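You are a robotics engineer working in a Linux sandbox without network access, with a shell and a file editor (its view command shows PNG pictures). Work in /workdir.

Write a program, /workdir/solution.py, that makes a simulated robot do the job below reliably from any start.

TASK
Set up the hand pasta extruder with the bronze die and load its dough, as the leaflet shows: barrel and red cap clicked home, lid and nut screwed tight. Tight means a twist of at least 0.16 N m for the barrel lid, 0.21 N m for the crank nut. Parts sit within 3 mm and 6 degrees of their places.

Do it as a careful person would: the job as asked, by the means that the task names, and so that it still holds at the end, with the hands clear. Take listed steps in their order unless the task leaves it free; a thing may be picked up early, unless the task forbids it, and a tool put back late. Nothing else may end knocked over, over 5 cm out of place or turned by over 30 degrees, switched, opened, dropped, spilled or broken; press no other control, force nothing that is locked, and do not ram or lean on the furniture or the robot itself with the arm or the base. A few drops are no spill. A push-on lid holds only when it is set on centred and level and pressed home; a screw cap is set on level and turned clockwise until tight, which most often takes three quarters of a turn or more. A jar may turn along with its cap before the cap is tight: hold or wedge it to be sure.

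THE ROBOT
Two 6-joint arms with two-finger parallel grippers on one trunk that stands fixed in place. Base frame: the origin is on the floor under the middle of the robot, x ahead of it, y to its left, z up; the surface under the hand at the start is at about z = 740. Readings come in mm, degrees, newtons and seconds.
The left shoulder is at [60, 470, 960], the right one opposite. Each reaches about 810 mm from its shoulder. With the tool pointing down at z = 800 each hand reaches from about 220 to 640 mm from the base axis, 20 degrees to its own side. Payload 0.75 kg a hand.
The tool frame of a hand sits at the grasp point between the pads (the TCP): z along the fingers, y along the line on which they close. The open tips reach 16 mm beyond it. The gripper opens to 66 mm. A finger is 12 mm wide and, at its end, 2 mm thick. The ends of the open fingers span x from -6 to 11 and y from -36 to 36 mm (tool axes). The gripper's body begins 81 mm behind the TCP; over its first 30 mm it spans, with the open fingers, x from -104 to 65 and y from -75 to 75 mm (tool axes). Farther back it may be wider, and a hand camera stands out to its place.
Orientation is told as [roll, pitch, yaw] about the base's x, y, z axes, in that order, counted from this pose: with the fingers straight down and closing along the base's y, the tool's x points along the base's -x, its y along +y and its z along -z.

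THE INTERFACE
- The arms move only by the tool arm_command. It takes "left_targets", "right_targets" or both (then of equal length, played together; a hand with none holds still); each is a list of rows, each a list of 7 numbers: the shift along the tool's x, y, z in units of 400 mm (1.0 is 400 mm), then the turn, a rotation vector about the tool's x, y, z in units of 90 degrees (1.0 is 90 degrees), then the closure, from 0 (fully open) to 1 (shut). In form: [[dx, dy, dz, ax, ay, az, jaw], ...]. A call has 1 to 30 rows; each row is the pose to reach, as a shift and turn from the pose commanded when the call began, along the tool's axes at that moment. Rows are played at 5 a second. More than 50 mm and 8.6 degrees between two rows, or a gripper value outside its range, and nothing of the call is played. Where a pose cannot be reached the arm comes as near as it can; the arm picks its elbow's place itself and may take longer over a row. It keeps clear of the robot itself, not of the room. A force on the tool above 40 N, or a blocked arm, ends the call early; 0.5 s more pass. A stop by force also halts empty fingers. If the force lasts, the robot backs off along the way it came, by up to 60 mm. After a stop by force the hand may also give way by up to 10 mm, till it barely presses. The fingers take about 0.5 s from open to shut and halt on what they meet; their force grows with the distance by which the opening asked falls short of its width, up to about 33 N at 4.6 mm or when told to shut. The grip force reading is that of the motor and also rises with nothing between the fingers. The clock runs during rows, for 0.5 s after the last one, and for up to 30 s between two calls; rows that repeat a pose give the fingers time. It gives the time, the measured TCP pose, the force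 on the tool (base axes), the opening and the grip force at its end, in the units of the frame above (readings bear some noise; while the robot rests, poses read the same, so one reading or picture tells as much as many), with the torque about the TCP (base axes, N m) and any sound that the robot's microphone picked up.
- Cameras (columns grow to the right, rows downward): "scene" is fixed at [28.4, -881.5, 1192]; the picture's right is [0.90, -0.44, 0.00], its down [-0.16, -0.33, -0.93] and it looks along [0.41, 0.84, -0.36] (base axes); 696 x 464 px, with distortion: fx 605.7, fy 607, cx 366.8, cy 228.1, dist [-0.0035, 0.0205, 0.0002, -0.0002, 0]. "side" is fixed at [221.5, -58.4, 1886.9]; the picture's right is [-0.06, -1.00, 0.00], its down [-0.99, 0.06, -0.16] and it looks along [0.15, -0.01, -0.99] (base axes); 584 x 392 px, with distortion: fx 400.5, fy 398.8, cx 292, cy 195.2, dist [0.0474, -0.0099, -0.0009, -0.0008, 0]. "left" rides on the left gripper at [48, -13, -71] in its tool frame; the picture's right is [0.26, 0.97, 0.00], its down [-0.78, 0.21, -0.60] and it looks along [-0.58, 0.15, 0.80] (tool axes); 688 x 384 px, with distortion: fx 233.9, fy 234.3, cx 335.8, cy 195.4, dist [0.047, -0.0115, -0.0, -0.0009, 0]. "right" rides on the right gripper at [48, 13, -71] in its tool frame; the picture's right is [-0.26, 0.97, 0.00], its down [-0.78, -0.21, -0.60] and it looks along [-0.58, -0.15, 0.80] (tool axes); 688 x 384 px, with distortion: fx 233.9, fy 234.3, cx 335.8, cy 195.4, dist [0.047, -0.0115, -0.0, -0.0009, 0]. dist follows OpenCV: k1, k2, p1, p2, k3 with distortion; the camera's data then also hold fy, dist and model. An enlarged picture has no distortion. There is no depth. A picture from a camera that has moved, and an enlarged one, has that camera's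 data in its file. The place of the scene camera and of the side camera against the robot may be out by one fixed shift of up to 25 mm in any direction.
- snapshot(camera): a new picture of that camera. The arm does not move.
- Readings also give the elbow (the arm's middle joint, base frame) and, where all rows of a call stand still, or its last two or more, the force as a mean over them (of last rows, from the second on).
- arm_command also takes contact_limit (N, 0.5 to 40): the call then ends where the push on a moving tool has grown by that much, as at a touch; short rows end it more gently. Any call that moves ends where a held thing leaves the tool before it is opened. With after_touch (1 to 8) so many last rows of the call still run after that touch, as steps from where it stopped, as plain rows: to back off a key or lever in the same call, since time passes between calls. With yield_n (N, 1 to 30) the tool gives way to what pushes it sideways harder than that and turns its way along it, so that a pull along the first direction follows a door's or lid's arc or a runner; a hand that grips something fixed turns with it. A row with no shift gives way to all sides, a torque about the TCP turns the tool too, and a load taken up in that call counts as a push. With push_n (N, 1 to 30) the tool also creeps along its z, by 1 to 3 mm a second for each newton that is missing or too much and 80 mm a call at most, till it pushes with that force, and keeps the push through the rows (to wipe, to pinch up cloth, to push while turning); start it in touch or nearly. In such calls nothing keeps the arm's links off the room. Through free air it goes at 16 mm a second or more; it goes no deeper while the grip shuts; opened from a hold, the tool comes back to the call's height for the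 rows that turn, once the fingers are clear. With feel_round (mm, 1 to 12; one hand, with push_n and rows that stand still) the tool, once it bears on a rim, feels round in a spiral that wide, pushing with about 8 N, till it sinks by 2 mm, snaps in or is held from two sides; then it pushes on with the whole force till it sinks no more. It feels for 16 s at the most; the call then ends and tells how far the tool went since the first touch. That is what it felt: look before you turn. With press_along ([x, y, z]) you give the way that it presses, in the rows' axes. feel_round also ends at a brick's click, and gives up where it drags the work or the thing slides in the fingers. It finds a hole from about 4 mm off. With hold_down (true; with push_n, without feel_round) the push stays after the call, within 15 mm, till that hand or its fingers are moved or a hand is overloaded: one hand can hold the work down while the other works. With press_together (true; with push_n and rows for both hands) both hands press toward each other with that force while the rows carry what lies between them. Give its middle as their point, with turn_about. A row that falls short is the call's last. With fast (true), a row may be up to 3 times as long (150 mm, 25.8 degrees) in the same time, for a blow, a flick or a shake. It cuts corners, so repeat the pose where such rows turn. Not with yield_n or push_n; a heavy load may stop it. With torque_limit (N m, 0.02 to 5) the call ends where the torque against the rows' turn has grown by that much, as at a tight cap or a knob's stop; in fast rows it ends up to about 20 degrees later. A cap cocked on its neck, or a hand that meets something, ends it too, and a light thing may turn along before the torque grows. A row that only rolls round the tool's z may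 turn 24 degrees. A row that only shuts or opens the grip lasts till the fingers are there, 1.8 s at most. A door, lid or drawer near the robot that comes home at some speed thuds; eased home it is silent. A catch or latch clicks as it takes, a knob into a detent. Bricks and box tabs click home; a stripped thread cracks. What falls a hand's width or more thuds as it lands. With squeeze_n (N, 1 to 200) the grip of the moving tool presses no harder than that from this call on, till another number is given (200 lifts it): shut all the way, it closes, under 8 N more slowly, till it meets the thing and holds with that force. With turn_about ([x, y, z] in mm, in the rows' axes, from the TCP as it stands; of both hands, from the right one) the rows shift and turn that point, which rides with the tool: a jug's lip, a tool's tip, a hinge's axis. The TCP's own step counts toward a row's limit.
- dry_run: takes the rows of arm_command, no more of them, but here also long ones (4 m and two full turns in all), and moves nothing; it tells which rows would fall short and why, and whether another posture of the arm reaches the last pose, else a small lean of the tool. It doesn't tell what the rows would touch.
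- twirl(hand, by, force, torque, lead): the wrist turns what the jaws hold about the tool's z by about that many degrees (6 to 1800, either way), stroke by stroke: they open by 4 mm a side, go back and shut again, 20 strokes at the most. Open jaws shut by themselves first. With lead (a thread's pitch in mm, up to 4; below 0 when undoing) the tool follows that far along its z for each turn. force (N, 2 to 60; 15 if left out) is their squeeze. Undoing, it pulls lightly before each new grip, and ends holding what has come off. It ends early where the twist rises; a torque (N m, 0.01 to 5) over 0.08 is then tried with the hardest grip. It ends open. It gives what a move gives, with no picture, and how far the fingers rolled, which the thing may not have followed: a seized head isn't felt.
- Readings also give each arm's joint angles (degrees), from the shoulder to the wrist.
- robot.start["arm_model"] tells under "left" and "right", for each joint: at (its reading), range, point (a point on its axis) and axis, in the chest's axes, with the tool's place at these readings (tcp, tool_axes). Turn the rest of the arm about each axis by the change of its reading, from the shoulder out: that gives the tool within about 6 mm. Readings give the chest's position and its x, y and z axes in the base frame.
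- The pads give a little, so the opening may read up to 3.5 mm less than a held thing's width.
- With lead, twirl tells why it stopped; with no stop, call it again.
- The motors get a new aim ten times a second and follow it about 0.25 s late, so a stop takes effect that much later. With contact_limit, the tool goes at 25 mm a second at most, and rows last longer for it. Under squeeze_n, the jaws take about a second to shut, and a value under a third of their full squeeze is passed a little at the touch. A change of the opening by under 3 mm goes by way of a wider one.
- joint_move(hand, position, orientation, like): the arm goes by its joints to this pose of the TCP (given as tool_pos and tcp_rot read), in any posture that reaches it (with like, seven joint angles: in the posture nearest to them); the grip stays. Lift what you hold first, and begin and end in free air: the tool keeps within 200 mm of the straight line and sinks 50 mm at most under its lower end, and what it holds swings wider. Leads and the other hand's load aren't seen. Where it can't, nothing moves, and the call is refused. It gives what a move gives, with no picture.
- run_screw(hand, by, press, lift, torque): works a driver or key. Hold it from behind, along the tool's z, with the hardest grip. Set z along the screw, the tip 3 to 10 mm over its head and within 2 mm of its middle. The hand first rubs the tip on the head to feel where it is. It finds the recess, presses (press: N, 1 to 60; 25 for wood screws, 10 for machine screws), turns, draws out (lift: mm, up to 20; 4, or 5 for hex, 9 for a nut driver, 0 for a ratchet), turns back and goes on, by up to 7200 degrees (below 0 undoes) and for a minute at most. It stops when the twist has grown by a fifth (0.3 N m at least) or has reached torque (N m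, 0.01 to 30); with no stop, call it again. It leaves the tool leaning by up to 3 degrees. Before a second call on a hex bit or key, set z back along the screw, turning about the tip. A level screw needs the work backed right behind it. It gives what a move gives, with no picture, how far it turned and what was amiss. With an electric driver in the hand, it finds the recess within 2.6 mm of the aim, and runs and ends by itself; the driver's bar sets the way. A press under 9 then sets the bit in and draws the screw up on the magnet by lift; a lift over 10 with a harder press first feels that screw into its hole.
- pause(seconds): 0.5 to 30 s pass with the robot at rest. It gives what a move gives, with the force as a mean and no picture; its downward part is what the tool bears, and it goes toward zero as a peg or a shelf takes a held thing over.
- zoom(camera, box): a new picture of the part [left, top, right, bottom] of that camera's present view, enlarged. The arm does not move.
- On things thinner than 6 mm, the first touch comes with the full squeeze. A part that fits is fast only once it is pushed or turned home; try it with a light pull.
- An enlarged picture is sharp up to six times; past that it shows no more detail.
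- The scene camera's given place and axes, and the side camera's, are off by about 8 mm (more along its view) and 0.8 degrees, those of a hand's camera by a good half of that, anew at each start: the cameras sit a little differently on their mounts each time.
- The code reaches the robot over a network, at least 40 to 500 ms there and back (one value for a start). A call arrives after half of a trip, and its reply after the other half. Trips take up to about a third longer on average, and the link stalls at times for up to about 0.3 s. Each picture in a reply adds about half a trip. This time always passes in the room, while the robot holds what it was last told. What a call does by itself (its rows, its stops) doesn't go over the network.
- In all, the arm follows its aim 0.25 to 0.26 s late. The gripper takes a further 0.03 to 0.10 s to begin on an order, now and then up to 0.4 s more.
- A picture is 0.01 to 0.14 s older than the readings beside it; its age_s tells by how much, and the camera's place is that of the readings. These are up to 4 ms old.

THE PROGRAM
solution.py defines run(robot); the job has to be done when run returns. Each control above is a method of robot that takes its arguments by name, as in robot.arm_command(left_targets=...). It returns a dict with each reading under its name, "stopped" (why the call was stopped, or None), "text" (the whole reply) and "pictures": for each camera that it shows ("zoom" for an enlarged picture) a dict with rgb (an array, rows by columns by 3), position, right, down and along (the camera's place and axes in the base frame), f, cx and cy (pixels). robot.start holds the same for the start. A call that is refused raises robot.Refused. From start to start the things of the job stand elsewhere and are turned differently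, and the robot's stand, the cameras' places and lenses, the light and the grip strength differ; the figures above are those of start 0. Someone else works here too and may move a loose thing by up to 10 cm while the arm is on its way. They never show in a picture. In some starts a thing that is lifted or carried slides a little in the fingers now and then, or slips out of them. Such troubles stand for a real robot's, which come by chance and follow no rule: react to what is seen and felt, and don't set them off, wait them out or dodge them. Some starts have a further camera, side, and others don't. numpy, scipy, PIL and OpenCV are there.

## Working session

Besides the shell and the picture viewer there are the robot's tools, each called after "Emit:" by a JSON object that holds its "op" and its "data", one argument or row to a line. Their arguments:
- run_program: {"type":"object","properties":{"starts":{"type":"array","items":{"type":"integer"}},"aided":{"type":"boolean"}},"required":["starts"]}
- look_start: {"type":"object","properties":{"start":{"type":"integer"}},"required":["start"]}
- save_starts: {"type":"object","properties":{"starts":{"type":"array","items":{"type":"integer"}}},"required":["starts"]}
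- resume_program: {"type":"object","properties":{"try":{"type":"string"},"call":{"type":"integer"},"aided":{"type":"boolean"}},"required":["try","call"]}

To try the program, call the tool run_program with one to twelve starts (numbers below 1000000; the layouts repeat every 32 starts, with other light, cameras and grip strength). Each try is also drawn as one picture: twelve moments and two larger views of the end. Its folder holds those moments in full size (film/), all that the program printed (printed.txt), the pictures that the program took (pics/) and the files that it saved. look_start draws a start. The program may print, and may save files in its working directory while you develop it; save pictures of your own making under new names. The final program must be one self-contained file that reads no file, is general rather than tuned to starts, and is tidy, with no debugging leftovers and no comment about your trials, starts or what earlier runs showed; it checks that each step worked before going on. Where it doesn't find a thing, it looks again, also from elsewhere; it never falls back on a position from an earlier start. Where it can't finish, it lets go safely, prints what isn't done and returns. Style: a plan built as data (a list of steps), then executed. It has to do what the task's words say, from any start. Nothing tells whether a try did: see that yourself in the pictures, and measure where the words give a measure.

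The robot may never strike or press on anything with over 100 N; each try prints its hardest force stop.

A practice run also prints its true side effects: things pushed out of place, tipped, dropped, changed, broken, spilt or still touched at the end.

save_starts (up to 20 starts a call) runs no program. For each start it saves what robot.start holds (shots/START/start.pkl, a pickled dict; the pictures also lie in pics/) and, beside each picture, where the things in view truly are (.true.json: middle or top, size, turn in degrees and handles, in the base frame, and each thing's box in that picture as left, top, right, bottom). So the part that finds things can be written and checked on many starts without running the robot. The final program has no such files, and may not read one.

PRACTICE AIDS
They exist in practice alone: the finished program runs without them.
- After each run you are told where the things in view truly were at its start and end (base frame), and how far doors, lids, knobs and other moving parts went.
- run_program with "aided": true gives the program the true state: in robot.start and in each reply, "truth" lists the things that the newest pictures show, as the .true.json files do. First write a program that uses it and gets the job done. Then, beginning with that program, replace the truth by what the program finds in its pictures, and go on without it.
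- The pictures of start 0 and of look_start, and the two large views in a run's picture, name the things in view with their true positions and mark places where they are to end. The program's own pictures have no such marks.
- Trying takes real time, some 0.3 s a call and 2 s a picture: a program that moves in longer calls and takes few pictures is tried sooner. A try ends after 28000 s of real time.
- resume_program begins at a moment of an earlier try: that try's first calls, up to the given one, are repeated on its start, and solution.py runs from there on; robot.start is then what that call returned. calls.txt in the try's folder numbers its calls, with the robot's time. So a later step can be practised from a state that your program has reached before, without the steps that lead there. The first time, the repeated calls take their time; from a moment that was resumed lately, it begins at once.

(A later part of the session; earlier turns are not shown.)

View /workdir/view/a.png

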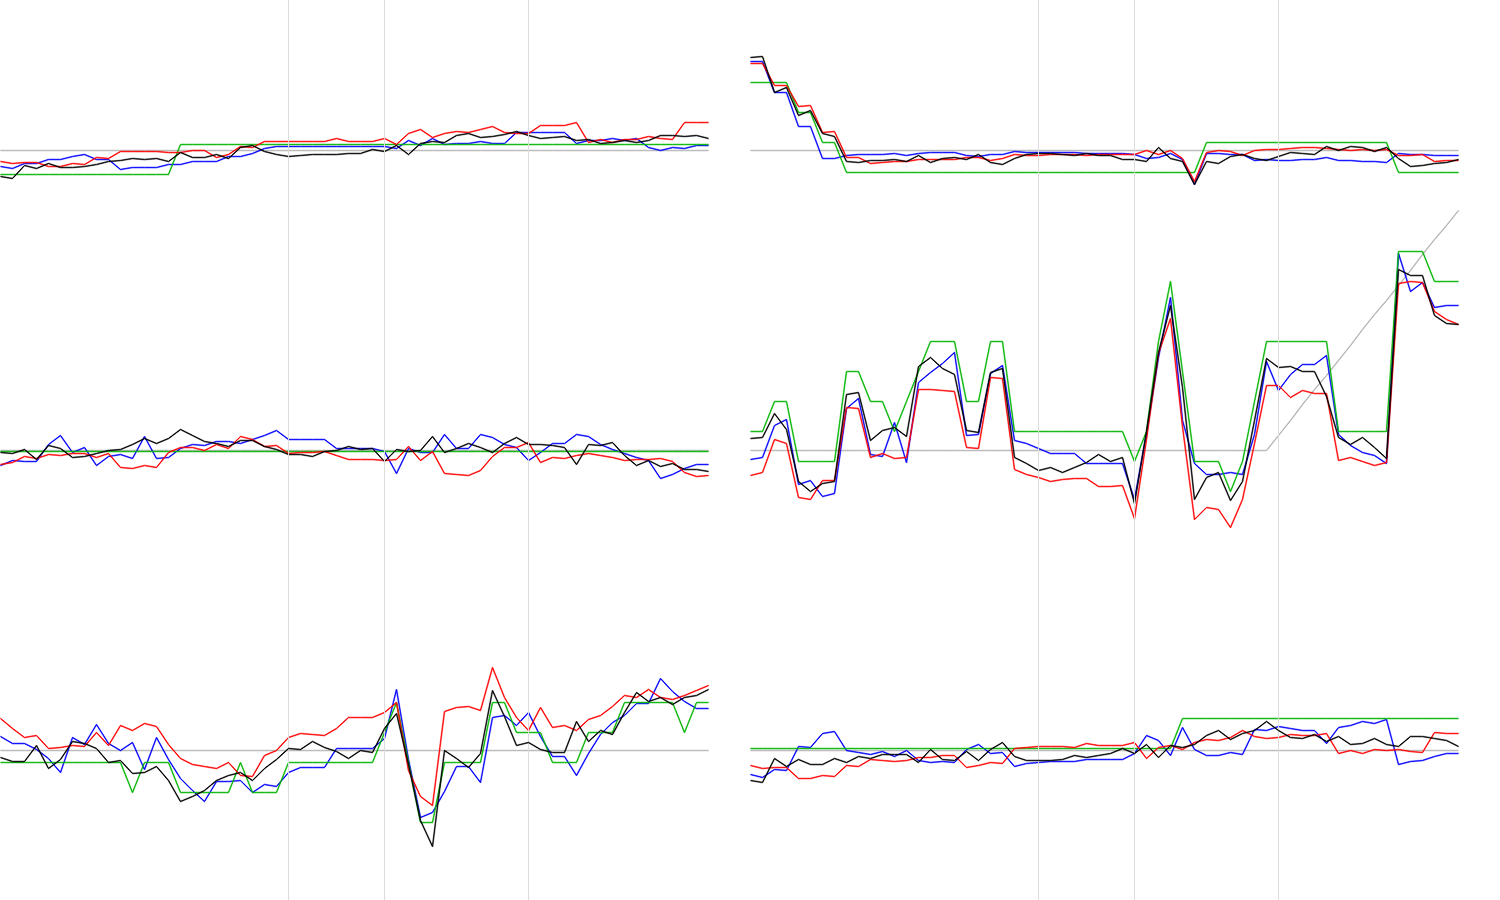

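```bash
cd /workdir && ls && wc -l src/* dev/* tools/*
```

```text
dev
pics
runs
shots
solution.py
src
start0
tools
view
    97 src/10_geometry.py
   226 src/20_solids.py
   190 src/30_vision.py
   135 src/40_linkage.py
   106 src/50_parts.py
    89 src/55_search.py
   311 src/60_hand.py
    85 src/70_finding.py
    21 src/base0.py
    74 src/kin0.py
    70 dev/base.py
    18 dev/e1.py
    13 dev/e2.py
     5 tools/build.py
  1465 tools/calrec.pkl
     2 tools/cams.pkl
    17 tools/lay.py
    29 tools/lib.py
     3 tools/lk.pkl
    38 tools/meas1.py
    59 tools/meas2.py
    26 tools/meas3.py
    41 tools/meas4.py
     9 tools/meas5.py
    25 tools/meas6.py
    15 tools/mont.py
     0 tools/params.json
    15 tools/plot.py
    44 tools/pshapes.py
    11 tools/stitch.py
  3239 total
```

```bash
cd /workdir && cat src/00* src/10_geometry.py src/20_solids.py 2>/dev/null
```

```text
"""Assembles the hand pasta extruder as its leaflet shows.

The parts are found, and followed while they are fitted, by matching solid models of them to the
edges in the hand cameras' pictures. The extruder's stand serves as the target on which both arms
are calibrated. Lengths are in mm, angles in degrees, poses are 4 x 4 matrices in the base frame.
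"""
import itertools

import cv2
import numpy as np
from scipy.sparse.csgraph import dijkstra
from scipy.spatial import ConvexHull
from scipy.spatial.distance import cdist
from scipy.spatial.transform import Rotation

TABLE = 740.0
WORK_MIDDLE, WORK_HALF = np.array([530.0, 0.0]), np.array([330.0, 680.0])
UP = np.array([0.0, 0.0, 1.0])
norm = np.linalg.norm


class Trouble(Exception):
    """A step did not work."""


# ---------------------------------------------------------------- geometry

def shift(x=0.0, y=0.0, z=0.0):
    pose = np.eye(4)
    pose[:3, 3] = x, y, z
    return pose


def turn(axis, angle):
    """A turn about the x, y or z axis; an array of angles gives an array of poses."""
    i, j = {"x": (1, 2), "y": (2, 0), "z": (0, 1)}[axis]
    a = np.radians(angle)
    pose = np.zeros(np.shape(a) + (4, 4)) + np.eye(4)
    pose[..., i, i] = pose[..., j, j] = np.cos(a)
    pose[..., j, i] = np.sin(a)
    pose[..., i, j] = -np.sin(a)
    return pose


def inv(pose):
    return np.linalg.inv(pose)


def carry(pose, points):
    """Points of a frame, seen from outside it."""
    points = np.asarray(points, float)
    if pose.ndim == 2:
        return points @ pose[:3, :3].T + pose[:3, 3]
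    return points @ np.swapaxes(pose[..., :3, :3], -1, -2) + pose[..., None, :3, 3]


def nudged(pose, step):
    """The pose shifted by step[:3] and turned about its own origin by the vector step[3:]."""
    new = pose.copy()
    new[:3, :3] = Rotation.from_rotvec(step[3:], degrees=True).as_matrix() @ pose[:3, :3]
    new[:3, 3] += step[:3]
    return new


def gap(pose, goal):
    """The step that nudges a pose to the goal."""
    spin = Rotation.from_matrix(goal[:3, :3] @ pose[:3, :3].T).as_rotvec(degrees=True)
    return np.r_[goal[:3, 3] - pose[:3, 3], spin]


def unit(vectors):
    return vectors / (norm(vectors, axis=-1, keepdims=True) + 1e-12)


def wrap(angle, period=360.0):
    return (angle + period / 2) % period - period / 2


def bearing(vector):
    return np.degrees(np.arctan2(vector[..., 1], vector[..., 0]))


def lean(pose):
    """The angle between a frame's z axis and the vertical."""
    return np.degrees(np.arccos(np.clip(pose[..., 2, 2], -1, 1)))


def aligning(a, b):
    """The least turn that takes direction a to direction b."""
    axis = np.cross(a, b)
    return nudged(np.eye(4), np.r_[0, 0, 0, unit(axis) * np.degrees(np.arctan2(norm(axis), np.dot(a, b)))])


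def middles(length, step):
    """Evenly spread fractions of a length, about one step apart."""
    count = max(1, int(length / step + 0.43))
    return (np.arange(count) + 0.5) / count
# ---------------------------------------------------------------- solids

class Solid:
    """A solid with edges. Each row of `seams` is a point, a tangent and the two faces' normals."""

    shown = True
    hides = True

    def edges(self, eye):
        """Rows of point, tangent and outward normal (zero for a crease) as seen from the eye."""
        seams = self.seams
        sight = eye - seams[:, 0]
        first, second = (sight * seams[:, 2]).sum(1) > 0, (sight * seams[:, 3]).sum(1) > 0
        outline = (first != second) & self.convex
        keep = outline | (first & second & self.sharp)
        rows = seams[keep, :3]
        rows[:, 2] = (seams[keep, 2] + seams[keep, 3]) * outline[keep, None]
        return rows


class Lathe(Solid):
    """An anticlockwise (r, z) profile swept round the z axis, or round a rectangle of given half sides."""

    CELL = 0.25

    def __init__(self, profile, at=np.eye(4), half=(0, 0), step=1.5, crease=40):
        self.at, self.back, self.half, self.step = at, inv(at), np.array(half, float), step
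        self.profile = corners = np.array(profile, float)
        sides = np.roll(corners, -1, 0) - corners
        self.normals = normals = unit(sides[:, ::-1] * [1, -1])
        seams, convex, sharp, skin = [], [], [], []
        for i, (r, z) in enumerate(corners):
            for t in middles(norm(sides[i]), 4.0):
                skin.append(self.loop(*(corners[i] + t * sides[i]), 4.0)[0])
            if r == 0:
                skin.append(list(itertools.product(*[(2 * middles(2 * h, 4.0) - 1) * h for h in self.half], [z])))
            else:
                points, out = self.loop(r, z, step)
                before, after = normals[i - 1], normals[i]
                faces = [out * n[0] + UP * n[1] for n in (before, after)]
                seams.append(np.stack([points, np.cross(UP, out), *faces], 1))
                convex += [before[0] * after[1] > before[1] * after[0]] * len(points)
                sharp += [before @ after < np.cos(np.radians(crease))] * len(points)
        self.seams = self.placed(np.concatenate(seams))
        self.convex, self.sharp = np.array(convex), np.array(sharp)
        self.skin = np.concatenate([carry(at, np.concatenate(skin)), self.seams[::2, 0]])
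        self.flanks = np.array([[*(corners[i] + t * sides[i]), *normals[i], *unit(sides[i])]
                                for i in range(len(corners)) if normals[i, 0] > 0.2
                                for t in middles(norm(sides[i]), step)])
        self.low = np.array([-4.0, corners[:, 1].min() - 12])
        size = ((corners.max(0) + 12 - self.low) / self.CELL).astype(int)
        filled = np.zeros(size[::-1], np.uint8)
        section = np.where((corners == 0) & [True, False], -8, corners)
        cv2.fillPoly(filled, [np.int32((section - self.low) / self.CELL * 16)], 1, shift=4)
        outside, inside = (cv2.distanceTransform(m, cv2.DIST_L2, 5) for m in (1 - filled, filled))
        self.field = (outside - np.maximum(inside - 1, 0)).T * self.CELL

    def placed(self, rows):
        rows = rows @ self.at[:3, :3].T
        rows[:, 0] += self.at[:3, 3]
        return rows

    def loop(self, r, z, step):
        """Points round the solid at one place of the profile, and their outward directions."""
        points, outs = [], []
        for k, signs in enumerate([(1, 1), (-1, 1), (-1, -1), (1, -1)]):
            corner = np.r_[self.half * signs, z]
            out = turn("z", 90 * (k + middles(r * np.pi / 2, step)))[:, :3, 0]
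            points.append(corner + r * out)
            outs.append(out)
            length = 2 * self.half[k % 2]
            if length:
                side = turn("z", 90 * (k + 1))[:3]
                run = middles(length, step)[:, None] * length
                points.append(corner + r * side[:, 0] + run * side[:, 1])
                outs.append(side[:, 0] + 0 * run)
        return np.concatenate(points), np.concatenate(outs)

    def distance(self, points):
        local = carry(self.back, points)
        across = np.maximum(np.abs(local[..., :2]) - self.half, 0)
        r = (np.hypot(across[..., 0], across[..., 1]) - self.low[0]) / self.CELL + 0.5
        z = (local[..., 2] - self.low[1]) / self.CELL + 0.5
        i, j = np.minimum(r, self.field.shape[0] - 1), np.clip(z, 0, self.field.shape[1] - 1)
        return self.field[i.astype(int), j.astype(int)] + np.hypot(r - i, z - j) * self.CELL

    def edges(self, eye):
        local = carry(self.back, eye)
        r, z, nr, nz, dr, dz = self.flanks.T
        rows = [super().edges(eye)]
        for side in (-1, 1):
            corner = np.zeros(2)
            for _ in range(2 if self.half.any() else 0):
                corner = self.half * np.sign(side * (local[:2] - corner)[::-1] * [-1, 1])
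            away = local[:2] - corner
            cosine = (r - nz * (local[2] - z) / nr) / (norm(away) + 1e-9)
            out = turn("z", bearing(away) + side * np.degrees(np.arccos(np.clip(cosine, -1, 1))))[:, :3, 0]
            limb = np.stack([out * a[:, None] + UP * b[:, None] for a, b in ((r, z), (dr, dz), (nr, nz))], 1)
            limb[:, 0, :2] += corner
            rows.append(self.placed(limb[np.abs(cosine) < 1]))
        return np.concatenate(rows)


class Hull(Solid):
    """The convex hull of some points."""

    def __init__(self, corners, step=1.5):
        hull = ConvexHull(np.array(corners, float))
        self.planes = np.unique(hull.equations.round(6), axis=0)
        seams, skin = [], []
        for i, face in enumerate(hull.simplices):
            a, b, c = hull.points[face]
            skin += [a + s * (b - a) + t * (c - a) for s in middles(norm(b - a), 3 * step)
                     for t in middles(norm(c - a), 3 * step) if s + t <= 1]
            for k, j in enumerate(hull.neighbors[i]):
                normals = hull.equations[[i, j], :3]
                if i < j and normals[0] @ normals[1] < 0.9999:
                    a, b = hull.points[np.delete(face, k)]
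                    seams += [[a + t * (b - a), unit(b - a), *normals] for t in middles(norm(b - a), step)]
        self.seams = np.array(seams)
        self.convex = np.ones(len(seams), bool)
        self.sharp = (self.seams[:, 2] * self.seams[:, 3]).sum(1) < 0.8
        self.skin = np.concatenate([skin, self.seams[::2, 0], hull.points])

    def distance(self, points):
        return (points @ self.planes[:, :3].T + self.planes[:, 3]).max(-1)


class Flight(Lathe):
    """The rim of a screw's flight. It takes up the room of a cylinder, but hides nothing."""

    hides = False

    def __init__(self, radius, low, high, pitch, phase):
        super().__init__([(0, low), (radius, low), (radius, high), (0, high)])
        z = low + (high - low) * middles((high - low) / abs(pitch) * 2 * np.pi * radius, 1.5)
        frames = turn("z", phase + 360 * (z - low) / pitch)[:, :3]
        self.rim = np.stack([frames[..., 0] * radius + UP * z[:, None],
                             unit(frames[..., 1] * 2 * np.pi * radius + UP * pitch), frames[..., 0]], 1)

    def edges(self, eye):
        return self.rim[(unit(eye - self.rim[:, 0]) * self.rim[:, 2]).sum(1) > -0.15]


def unseen(solid):
    """A solid that takes up room, but whose edges are not looked for."""
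    solid.shown = False
    return solid


def box(x, y, z):
    return Hull(list(itertools.product(x, y, z)))


def arc(r, z, radius, start, end, count=4):
    return [(r + radius * np.cos(a), z + radius * np.sin(a)) for a in np.radians(np.linspace(start, end, count))]


def rounded_box(x, y, z, r):
    profile = [(0, z[0]), *arc(0, z[0] + r, r, -75, 0), *arc(0, z[1] - r, r, 0, 75), (0, z[1])]
    return Lathe(profile, shift(np.mean(x), np.mean(y)), (np.ptp(x) / 2 - r, np.ptp(y) / 2 - r))


def rod(a, b, r):
    a, b = np.array(a, float), np.array(b, float)
    length = norm(b - a)
    solid = Lathe([(0, 0), (r, 0), (r, length), (0, length)], shift(*a) @ aligning(UP, b - a), crease=180)
    solid.convex[:] = False
    return solid


class Shape:
    """A union of solids."""

    def __init__(self, *solids):
        self.solids = solids
        self.skin = np.concatenate([solid.skin for solid in solids])
        self.low, self.high = self.skin.min(0), self.skin.max(0)
        self.middle = (self.low + self.high) / 2
        self.radius = norm(self.skin - self.middle, axis=1).max()

    def distance(self, points):
        return np.min([solid.distance(points) for solid in self.solids], 0)

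    def edges(self, eye):
        return np.concatenate([solid.edges(eye) for solid in self.solids if solid.shown])

    def hidden(self, points, eye, margin):
        """Which of the points lie behind this shape, grown by the margin, as seen from the eye."""
        rays = unit(eye - points) + 1e-9
        hidden = np.zeros(len(points), bool)
        for solid in self.solids:
            if not solid.hides:
                continue
            bounds = np.array([solid.skin.min(0) - margin - 0.5, solid.skin.max(0) + margin + 0.5])
            cuts = (bounds[:, None] - points) / rays
            near = np.maximum(cuts.min(0).max(1), 0)
            far = np.minimum(cuts.max(0).min(1), norm(eye - points, axis=1))
            todo = np.flatnonzero((near < far) & ~hidden)
            depth = near[todo]
            while len(todo):
                room = solid.distance(points[todo] + depth[:, None] * rays[todo]) - margin
                hidden[todo[room < 0]] = True
                depth = depth + np.maximum(room, 0.6 + 0.02 * np.minimum(depth, 50))
                going = (room >= 0) & (depth < far[todo])
                todo, depth = todo[going], depth[going]
        return hidden


class Spheres:
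    """A rough shape for keeping clear of things: rows of x, y, z and radius."""

    def __init__(self, *rows):
        self.rows = np.vstack(rows).astype(float)
        self.centres, self.radii = self.rows[:, :3], self.rows[:, 3]
        self.middle = (self.centres.min(0) + self.centres.max(0)) / 2
        self.radius = (norm(self.centres - self.middle, axis=1) + self.radii).max()

    def distance(self, points):
        return (cdist(points, self.centres) - self.radii).min(1)

    def hidden(self, points, eye, margin):
        away = self.centres - eye
        along = unit(points - eye) @ away.T
        met = (away ** 2).sum(1) - along ** 2 < (self.radii + margin) ** 2
        return (met & (along > 0) & (along < norm(points - eye, axis=1)[:, None])).any(1)
```

```bash
cd /workdir && cat src/30_vision.py src/40_linkage.py
```

```text
# ---------------------------------------------------------------- fitting models to pictures

class Body:
    """Something with a pose: a part, a finger or a camera. It may ride on another body."""

    def __init__(self, shape, pose, rides=None, name=""):
        self.shape, self.rides, self.name = shape, rides, name
        self.pose = pose

    @property
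    def pose(self):
        return self.rides.pose @ self.local if self.rides else self.local

    @pose.setter
    def pose(self, pose):
        self.local = inv(self.rides.pose) @ pose if self.rides else pose

    @property
    def middle(self):
        return carry(self.pose, self.shape.middle)

    def ride(self, other):
        pose = self.pose
        self.rides = other
        self.pose = pose

    def chain(self):
        return [self] + (self.rides.chain() if self.rides else [])


class View:
    """An undistorted picture, the camera that took it and the bodies that may hide others in it."""

    def __init__(self, picture, camera, screens=()):
        self.rgb, self.camera, self.screens = picture["rgb"], camera, list(screens)
        self.f, self.centre = picture["f"], np.array([picture["cx"], picture["cy"]])
        self.size = np.array(self.rgb.shape[1::-1])
        self.blurs = {}

    @property
    def eye(self):
        return self.camera.pose[:3, 3]

    def tones(self, blur):
        """The picture on a near-logarithmic scale, with its colours stressed."""
        if blur not in self.blurs:
            tones = np.log(cv2.GaussianBlur(self.rgb.astype(np.float32), (0, 0), blur) + 25)
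            grey = tones.mean(2, keepdims=True)
            self.blurs[blur] = grey + 2 * (tones - grey)
        return self.blurs[blur]

    def project(self, points):
        """Pixels and depths of points."""
        local = carry(inv(self.camera.pose), points)
        depth = np.maximum(local[..., 2], 1e-3)
        return self.centre + self.f * local[..., :2] / depth[..., None], depth

    def rays(self, pixels):
        flat = (np.asarray(pixels, float) - self.centre) / self.f
        return unit(np.concatenate([flat, np.ones_like(flat[..., :1])], -1)) @ self.camera.pose[:3, :3].T

    def shows(self, pixels, border=2):
        return ((pixels >= border) & (pixels <= self.size - 1 - border)).all(-1)


def screened(points, eye, screens):
    """Which points lie behind one of the screens, as seen from the eye."""
    hidden = np.zeros(len(points), bool)
    rays = unit(points - eye)
    for screen in screens:
        away = screen.middle - eye
        near = ~hidden & (away @ away - (rays @ away) ** 2 < (screen.shape.radius + 2) ** 2)
        if near.any():
            back = inv(screen.pose)
            hidden[near] = screen.shape.hidden(carry(back, points[near]), carry(back, eye), 0.4)
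    return hidden


def sample(image, pixels):
    """An image's values at an (n, m, 2) array of pixels."""
    return cv2.remap(image, pixels.astype(np.float32), None, cv2.INTER_LINEAR, borderMode=cv2.BORDER_REPLICATE)


class Outline:
    """The edges of one body that one view should show."""

    def __init__(self, view, body, most=260):
        self.view, self.body = view, body
        eye = carry(inv(body.pose), view.eye)
        rows = body.shape.edges(eye)
        rows = rows[norm(np.cross(rows[:, 1], unit(eye - rows[:, 0])), axis=1) > 0.2]
        total = len(rows)
        rows = rows[view.shows(view.project(carry(body.pose, rows[:, 0]))[0])]
        share = len(rows) / max(total, 1)
        rows = rows[np.linspace(0, len(rows) - 1, min(len(rows), most)).astype(int)]
        rows = rows[~body.shape.hidden(rows[:, 0], eye, -0.15)]
        others = [screen for screen in view.screens if screen is not body]
        self.rows = rows[~screened(carry(body.pose, rows[:, 0]), view.eye, others)]
        self.share = share * len(self.rows) / max(len(rows), 1)

    def project(self):
        pose = self.body.pose
        self.points = carry(pose, self.rows[:, 0])
        self.pixels, self.depth = self.view.project(self.points)
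        self.along = unit(self.view.project(self.points + 0.05 * self.rows[:, 1] @ pose[:3, :3].T)[0] - self.pixels)
        self.across = self.along[:, ::-1] * [1, -1]
        self.scale = self.view.f / np.median(self.depth)

    def search(self, reach):
        """Looks across each edge, up to `reach` mm away, for steps in the picture."""
        self.project()
        span = max(reach * self.scale, 2.5)
        stride = max(span / 16, 0.5)
        blur = 0.8 if stride < 1.2 else 1.6 if stride < 2.5 else 3.0
        offsets = np.arange(-np.ceil(span / stride) - 2, np.ceil(span / stride) + 3) * stride
        grid = self.pixels[:, None] + offsets[:, None] * self.across[:, None]
        tones = sum(sample(self.view.tones(blur), grid + 1.5 * blur * k * self.along[:, None]) for k in (-1, 0, 1))
        slope = norm(tones[:, 2:] - tones[:, :-2], axis=2) * blur / (6 * stride)
        before, here, after = slope[:, :-2], slope[:, 1:-1], slope[:, 2:]
        peak = (here >= before) & (here > after)
        fraction = 0.5 * (before - after) / np.minimum(before - 2 * here + after, -1e-9)
        self.found = (offsets[2:-2] + stride * fraction * peak) + (self.pixels * self.across).sum(1)[:, None]
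        self.strength = peak * here ** 2 / (here ** 2 + 0.025 ** 2) * np.sqrt(here / (here.max(1, keepdims=True) + 1e-9))
        self.normal = self.across

    def misfit(self, spread):
        """For each edge point: how far off the picture's edge lies, in pixels, and how much that counts."""
        self.project()
        off = self.found - (self.pixels * self.normal).sum(1)[:, None]
        weights = self.strength * np.exp(-0.5 * (off / max(spread * self.scale, 0.8)) ** 2)
        total = weights.sum(1)
        return (weights * off).sum(1) / (total + 1e-9), total / (total + 0.15)

    def slopes(self, about):
        """How the edges move across themselves in the picture as the body is nudged about a point."""
        axes = self.view.camera.pose[:3, :3]
        inward = -((self.pixels - self.view.centre) * self.normal).sum(1)
        push = np.c_[self.view.f * self.normal, inward] / self.depth[:, None] @ axes.T
        return np.c_[push, np.radians(np.cross(self.points - about, push))]

    def support(self, spread=0.4):
        """The share of the edges that the picture confirms."""
        if len(self.rows) < 4:
            return 0.0
        self.search(3 * spread)
        off = self.found - (self.pixels * self.normal).sum(1)[:, None]
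        return float((self.strength * (np.abs(off) < max(1.5 * spread * self.scale, 1.2))).max(1).mean())


def loose(across, up=None, tip=0.01, spin=0.01):
    """The covariance of a pose that may be off by so many mm and degrees."""
    return np.diag(np.square([across, across, across if up is None else up, tip, tip, spin]))


def fit(pairs, free, reaches=(6, 3, 1.5, 0.8), most=260):
    """Moves the free bodies until their models' edges lie on those in the pictures.

    `pairs` lists (view, body); `free` maps each body or camera that may move to the covariance of
    its present pose. Returns the covariance of each new pose.
    """
    bodies = list(free)
    slots = {body: slice(6 * k, 6 * k + 6) for k, body in enumerate(bodies)}
    starts = {body: body.local for body in bodies}
    prior = np.zeros((6 * len(bodies),) * 2)
    for body in bodies:
        prior[slots[body], slots[body]] = inv(free[body])
    matrix = prior
    for reach in reaches:
        outlines = [line for line in (Outline(view, body, most) for view, body in pairs) if len(line.rows) > 3]
        for line in outlines:
            line.search(reach)
        for spread in reach * np.array([0.55, 0.45, 0.35, 0.25]):
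            matrix = prior.copy()
            pull = prior @ np.concatenate([gap(b.pose, b.pose @ inv(b.local) @ starts[b]) for b in bodies])
            for line in outlines:
                off, weight = line.misfit(spread)
                rows = np.zeros((len(off), len(prior)))
                for sign, chain in ((1, line.body.chain()), (-1, line.view.camera.chain())):
                    for body in chain:
                        if body in slots:
                            rows[:, slots[body]] += sign * line.slopes(body.pose[:3, 3])
                noise = np.hypot(0.4, max(0.12, 0.5 * spread) * line.scale)
                weight = weight * min(1, 40 / len(off)) / noise ** 2
                matrix += rows.T @ (rows * weight[:, None])
                pull += rows.T @ (off * weight)
            step = np.linalg.solve(matrix, pull)
            for body in bodies:
                body.pose = nudged(body.pose, step[slots[body]])
    spread = inv(matrix)
    return {body: spread[slots[body], slots[body]] for body in bodies}
# ---------------------------------------------------------------- an arm's linkage

DOWNWARD = np.diag([-1.0, 1.0, -1.0])


def read_pose(reply, side):
    pose = shift(*reply[side + "_tool_pos"])
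    pose[:3, :3] = Rotation.from_euler("xyz", reply[side + "_tcp_rot"], degrees=True).as_matrix() @ DOWNWARD
    return pose


def picture_pose(picture):
    pose = shift(*picture["position"])
    pose[:3, :3] = Rotation.from_matrix(np.c_[picture["right"], picture["down"], picture["along"]]).as_matrix()
    return pose


def pointing(place, heading, tilt, roll=0.0):
    """A tool pose whose fingers point down, raised by `tilt` toward `heading`."""
    return shift(*place) @ turn("z", heading) @ turn("y", 180 - np.asarray(tilt)) @ turn("z", roll)


class Linkage:
    """One arm's joints as the robot believes them to be, and the errors found by calibration.

    `errors` holds the steps by which the shoulder and the camera's mount are off, then the joints' zeros.
    """

    DOUBT = np.array([40, 40, 4, 0.4, 0.4, 6, 5, 5, 6, 0.3, 0.3, 0.3, 0.01, 0.6, 0.6, 2.5, 2.5, 4])

    def __init__(self, start, side):
        model = start["arm_model"][side]
        moving = [0, 1, 3, 4, 5, 6]
        points, axes = np.array(model["point"])[moving], np.array(model["axis"])[moving]
        upper, fore, hand = points[2] - points[1], points[4] - points[2], model["tcp"] - points[4]
        self.shoulder = shift(*(points[1] + np.round(start["chest position"])))
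        self.lengths = norm([upper, fore, hand], axis=1)
        self.bend = np.degrees(np.arccos(unit(upper) @ unit(fore)))
        self.bend = model["at"][3] - self.bend
        self.signs = np.sign([axes[0, 2], 1, 1, axes[3] @ fore, 1, axes[5] @ hand])
        self.limits = np.array(model["range"])[moving].T
        self.drawn_mount = inv(read_pose(start, side)) @ picture_pose(start["pictures"][side])
        self.errors, self.doubt, self.sightings = np.zeros(18), self.DOUBT.copy(), []

    def frames(self, joints):
        """The six links' frames, seen from the shoulder; the last is the tool's."""
        q = np.moveaxis(np.asarray(joints, float), -1, 0)
        upper, fore, hand = self.lengths
        frames = [turn("z", q[0])]
        frames.append(frames[-1] @ turn("y", q[1] + self.bend))
        frames.append(frames[-1] @ shift(z=upper) @ turn("y", q[2] - self.bend))
        frames.append(frames[-1] @ shift(z=fore) @ turn("z", q[3]))
        frames.append(frames[-1] @ turn("y", q[4]))
        frames.append(frames[-1] @ turn("z", q[5]) @ shift(z=hand))
        return frames

    def solve(self, pose):
        """The joint angles for tool poses seen from the shoulder; NaN where out of reach."""
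        upper, fore, hand = self.lengths
        wrist = pose[..., :3, 3] - hand * pose[..., :3, 2]
        span = norm(wrist, axis=-1)
        span = np.where((span < upper + fore) & (span > 50), span, np.nan)
        rise = np.arccos((upper ** 2 + span ** 2 - fore ** 2) / (2 * upper * span))
        lift = np.degrees(np.arccos(wrist[..., 2] / span) - rise)
        fold = 180 - np.degrees(np.arccos((upper ** 2 + fore ** 2 - span ** 2) / (2 * upper * fore)))
        rest = turn("y", -lift - fold) @ turn("z", -bearing(wrist)) @ pose
        return np.stack([bearing(wrist), lift - self.bend, fold + self.bend, bearing(rest[..., :, 2]), lean(rest),
                         bearing(rest[..., 2, :2] * [-1, 1])], -1)

    def base(self, errors=None):
        return nudged(self.shoulder, (self.errors if errors is None else errors)[:6])

    def mount(self, errors=None):
        return nudged(self.drawn_mount, (self.errors if errors is None else errors)[6:12])

    def tool(self, joints, errors=None):
        """Where the tool truly is at these readings of the joints."""
        errors = self.errors if errors is None else errors
        return self.base(errors) @ self.frames(joints + errors[12:])[-1]

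    def joints(self, pose):
        """The readings of the joints at which the tool truly has this pose."""
        return self.solve(inv(self.base()) @ pose) - self.errors[12:]

    def links(self, joints):
        return [self.base() @ frame for frame in self.frames(joints + self.errors[12:])]

    def jacobian(self, joints, point):
        """How a point that rides with the tool shifts and turns for one degree of each joint."""
        axes, origins = np.array([(link[:3, k], link[:3, 3])
                                  for link, k in zip(self.links(joints), (2, 1, 1, 2, 1, 2))]).transpose(1, 0, 2)
        return np.r_[np.radians(np.cross(axes, point - origins)).T, axes.T]

    def sag(self, joints):
        """How far the joints hang from their aims, and how far their friction lets them stick either way."""
        frames = self.frames(joints)
        elbow, wrist, tip = ((frames[k][..., :3, 3] * frames[0][..., :3, 0]).sum(-1) / 1000 for k in (2, 3, 5))
        arm, forearm = 0.35 * elbow + 0.45 * wrist + 0.2 * tip, 0.7 * wrist + 0.3 * tip - elbow
        hang = np.multiply.outer(arm, [0, 3.1, 0, 0, 0, 0]) + np.multiply.outer(forearm, [0, 0, 2.2, 0, 0.3, 0])
        return hang, np.multiply.outer(arm, [0, 1.3, 0, 0, 0, 0]) + [0.3, 0.2, 0.32, 0.12, 0.12, 0.15]

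    def slack(self, joints):
        """Degrees left before a joint's end, a straight elbow or a straight wrist; below 0 if out of reach."""
        low = np.maximum(self.limits[0] + 4, [-120, -100, self.bend + 9, -170, 8, -175])
        return np.nan_to_num(np.minimum(joints - low, self.limits[1] - 4 - joints).min(-1), nan=-90)

    def calibrate(self, joints, camera_pose, covariance):
        """Takes in one more measured pose of the camera and fits the errors to all of them."""
        self.sightings.append((joints, camera_pose, inv(np.linalg.cholesky(covariance + loose(0.1, 0.1, 0.02, 0.02)))))
        self.refit()

    def recentre(self, correction):
        """Moves all that was measured by a correction that brings the shoulder near its drawn place."""
        self.sightings = [(joints, correction @ pose, whiten) for joints, pose, whiten in self.sightings]
        self.errors[:6] = gap(self.shoulder, correction @ self.base())
        self.doubt[[0, 1, 5]] = 6, 6, 0.7
        self.refit()

    def refit(self):
        postures, seen, whiten = (np.array(column) for column in zip(*self.sightings))

        def misfit(errors):
            poses = self.tool(postures, errors) @ self.mount(errors)
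            spins = Rotation.from_matrix(seen[:, :3, :3] @ poses[:, :3, :3].transpose(0, 2, 1)).as_rotvec(degrees=True)
            return (whiten @ np.c_[(seen - poses)[:, :3, 3], spins][..., None])[..., 0]

        weights = np.ones((len(seen), 1))
        for _ in range(4):
            now = misfit(self.errors)
            slopes = np.array([((misfit(self.errors + 0.001 * step) - now) * weights).ravel() / 0.001
                               for step in np.eye(18)]).T
            self.errors = self.errors - np.linalg.solve(
                slopes.T @ slopes + np.diag(self.doubt ** -2),
                slopes.T @ (now * weights).ravel() + self.errors / self.doubt ** 2)
            weights = 1 / np.sqrt(1 + (misfit(self.errors) ** 2).sum(1, keepdims=True) / 40)
```

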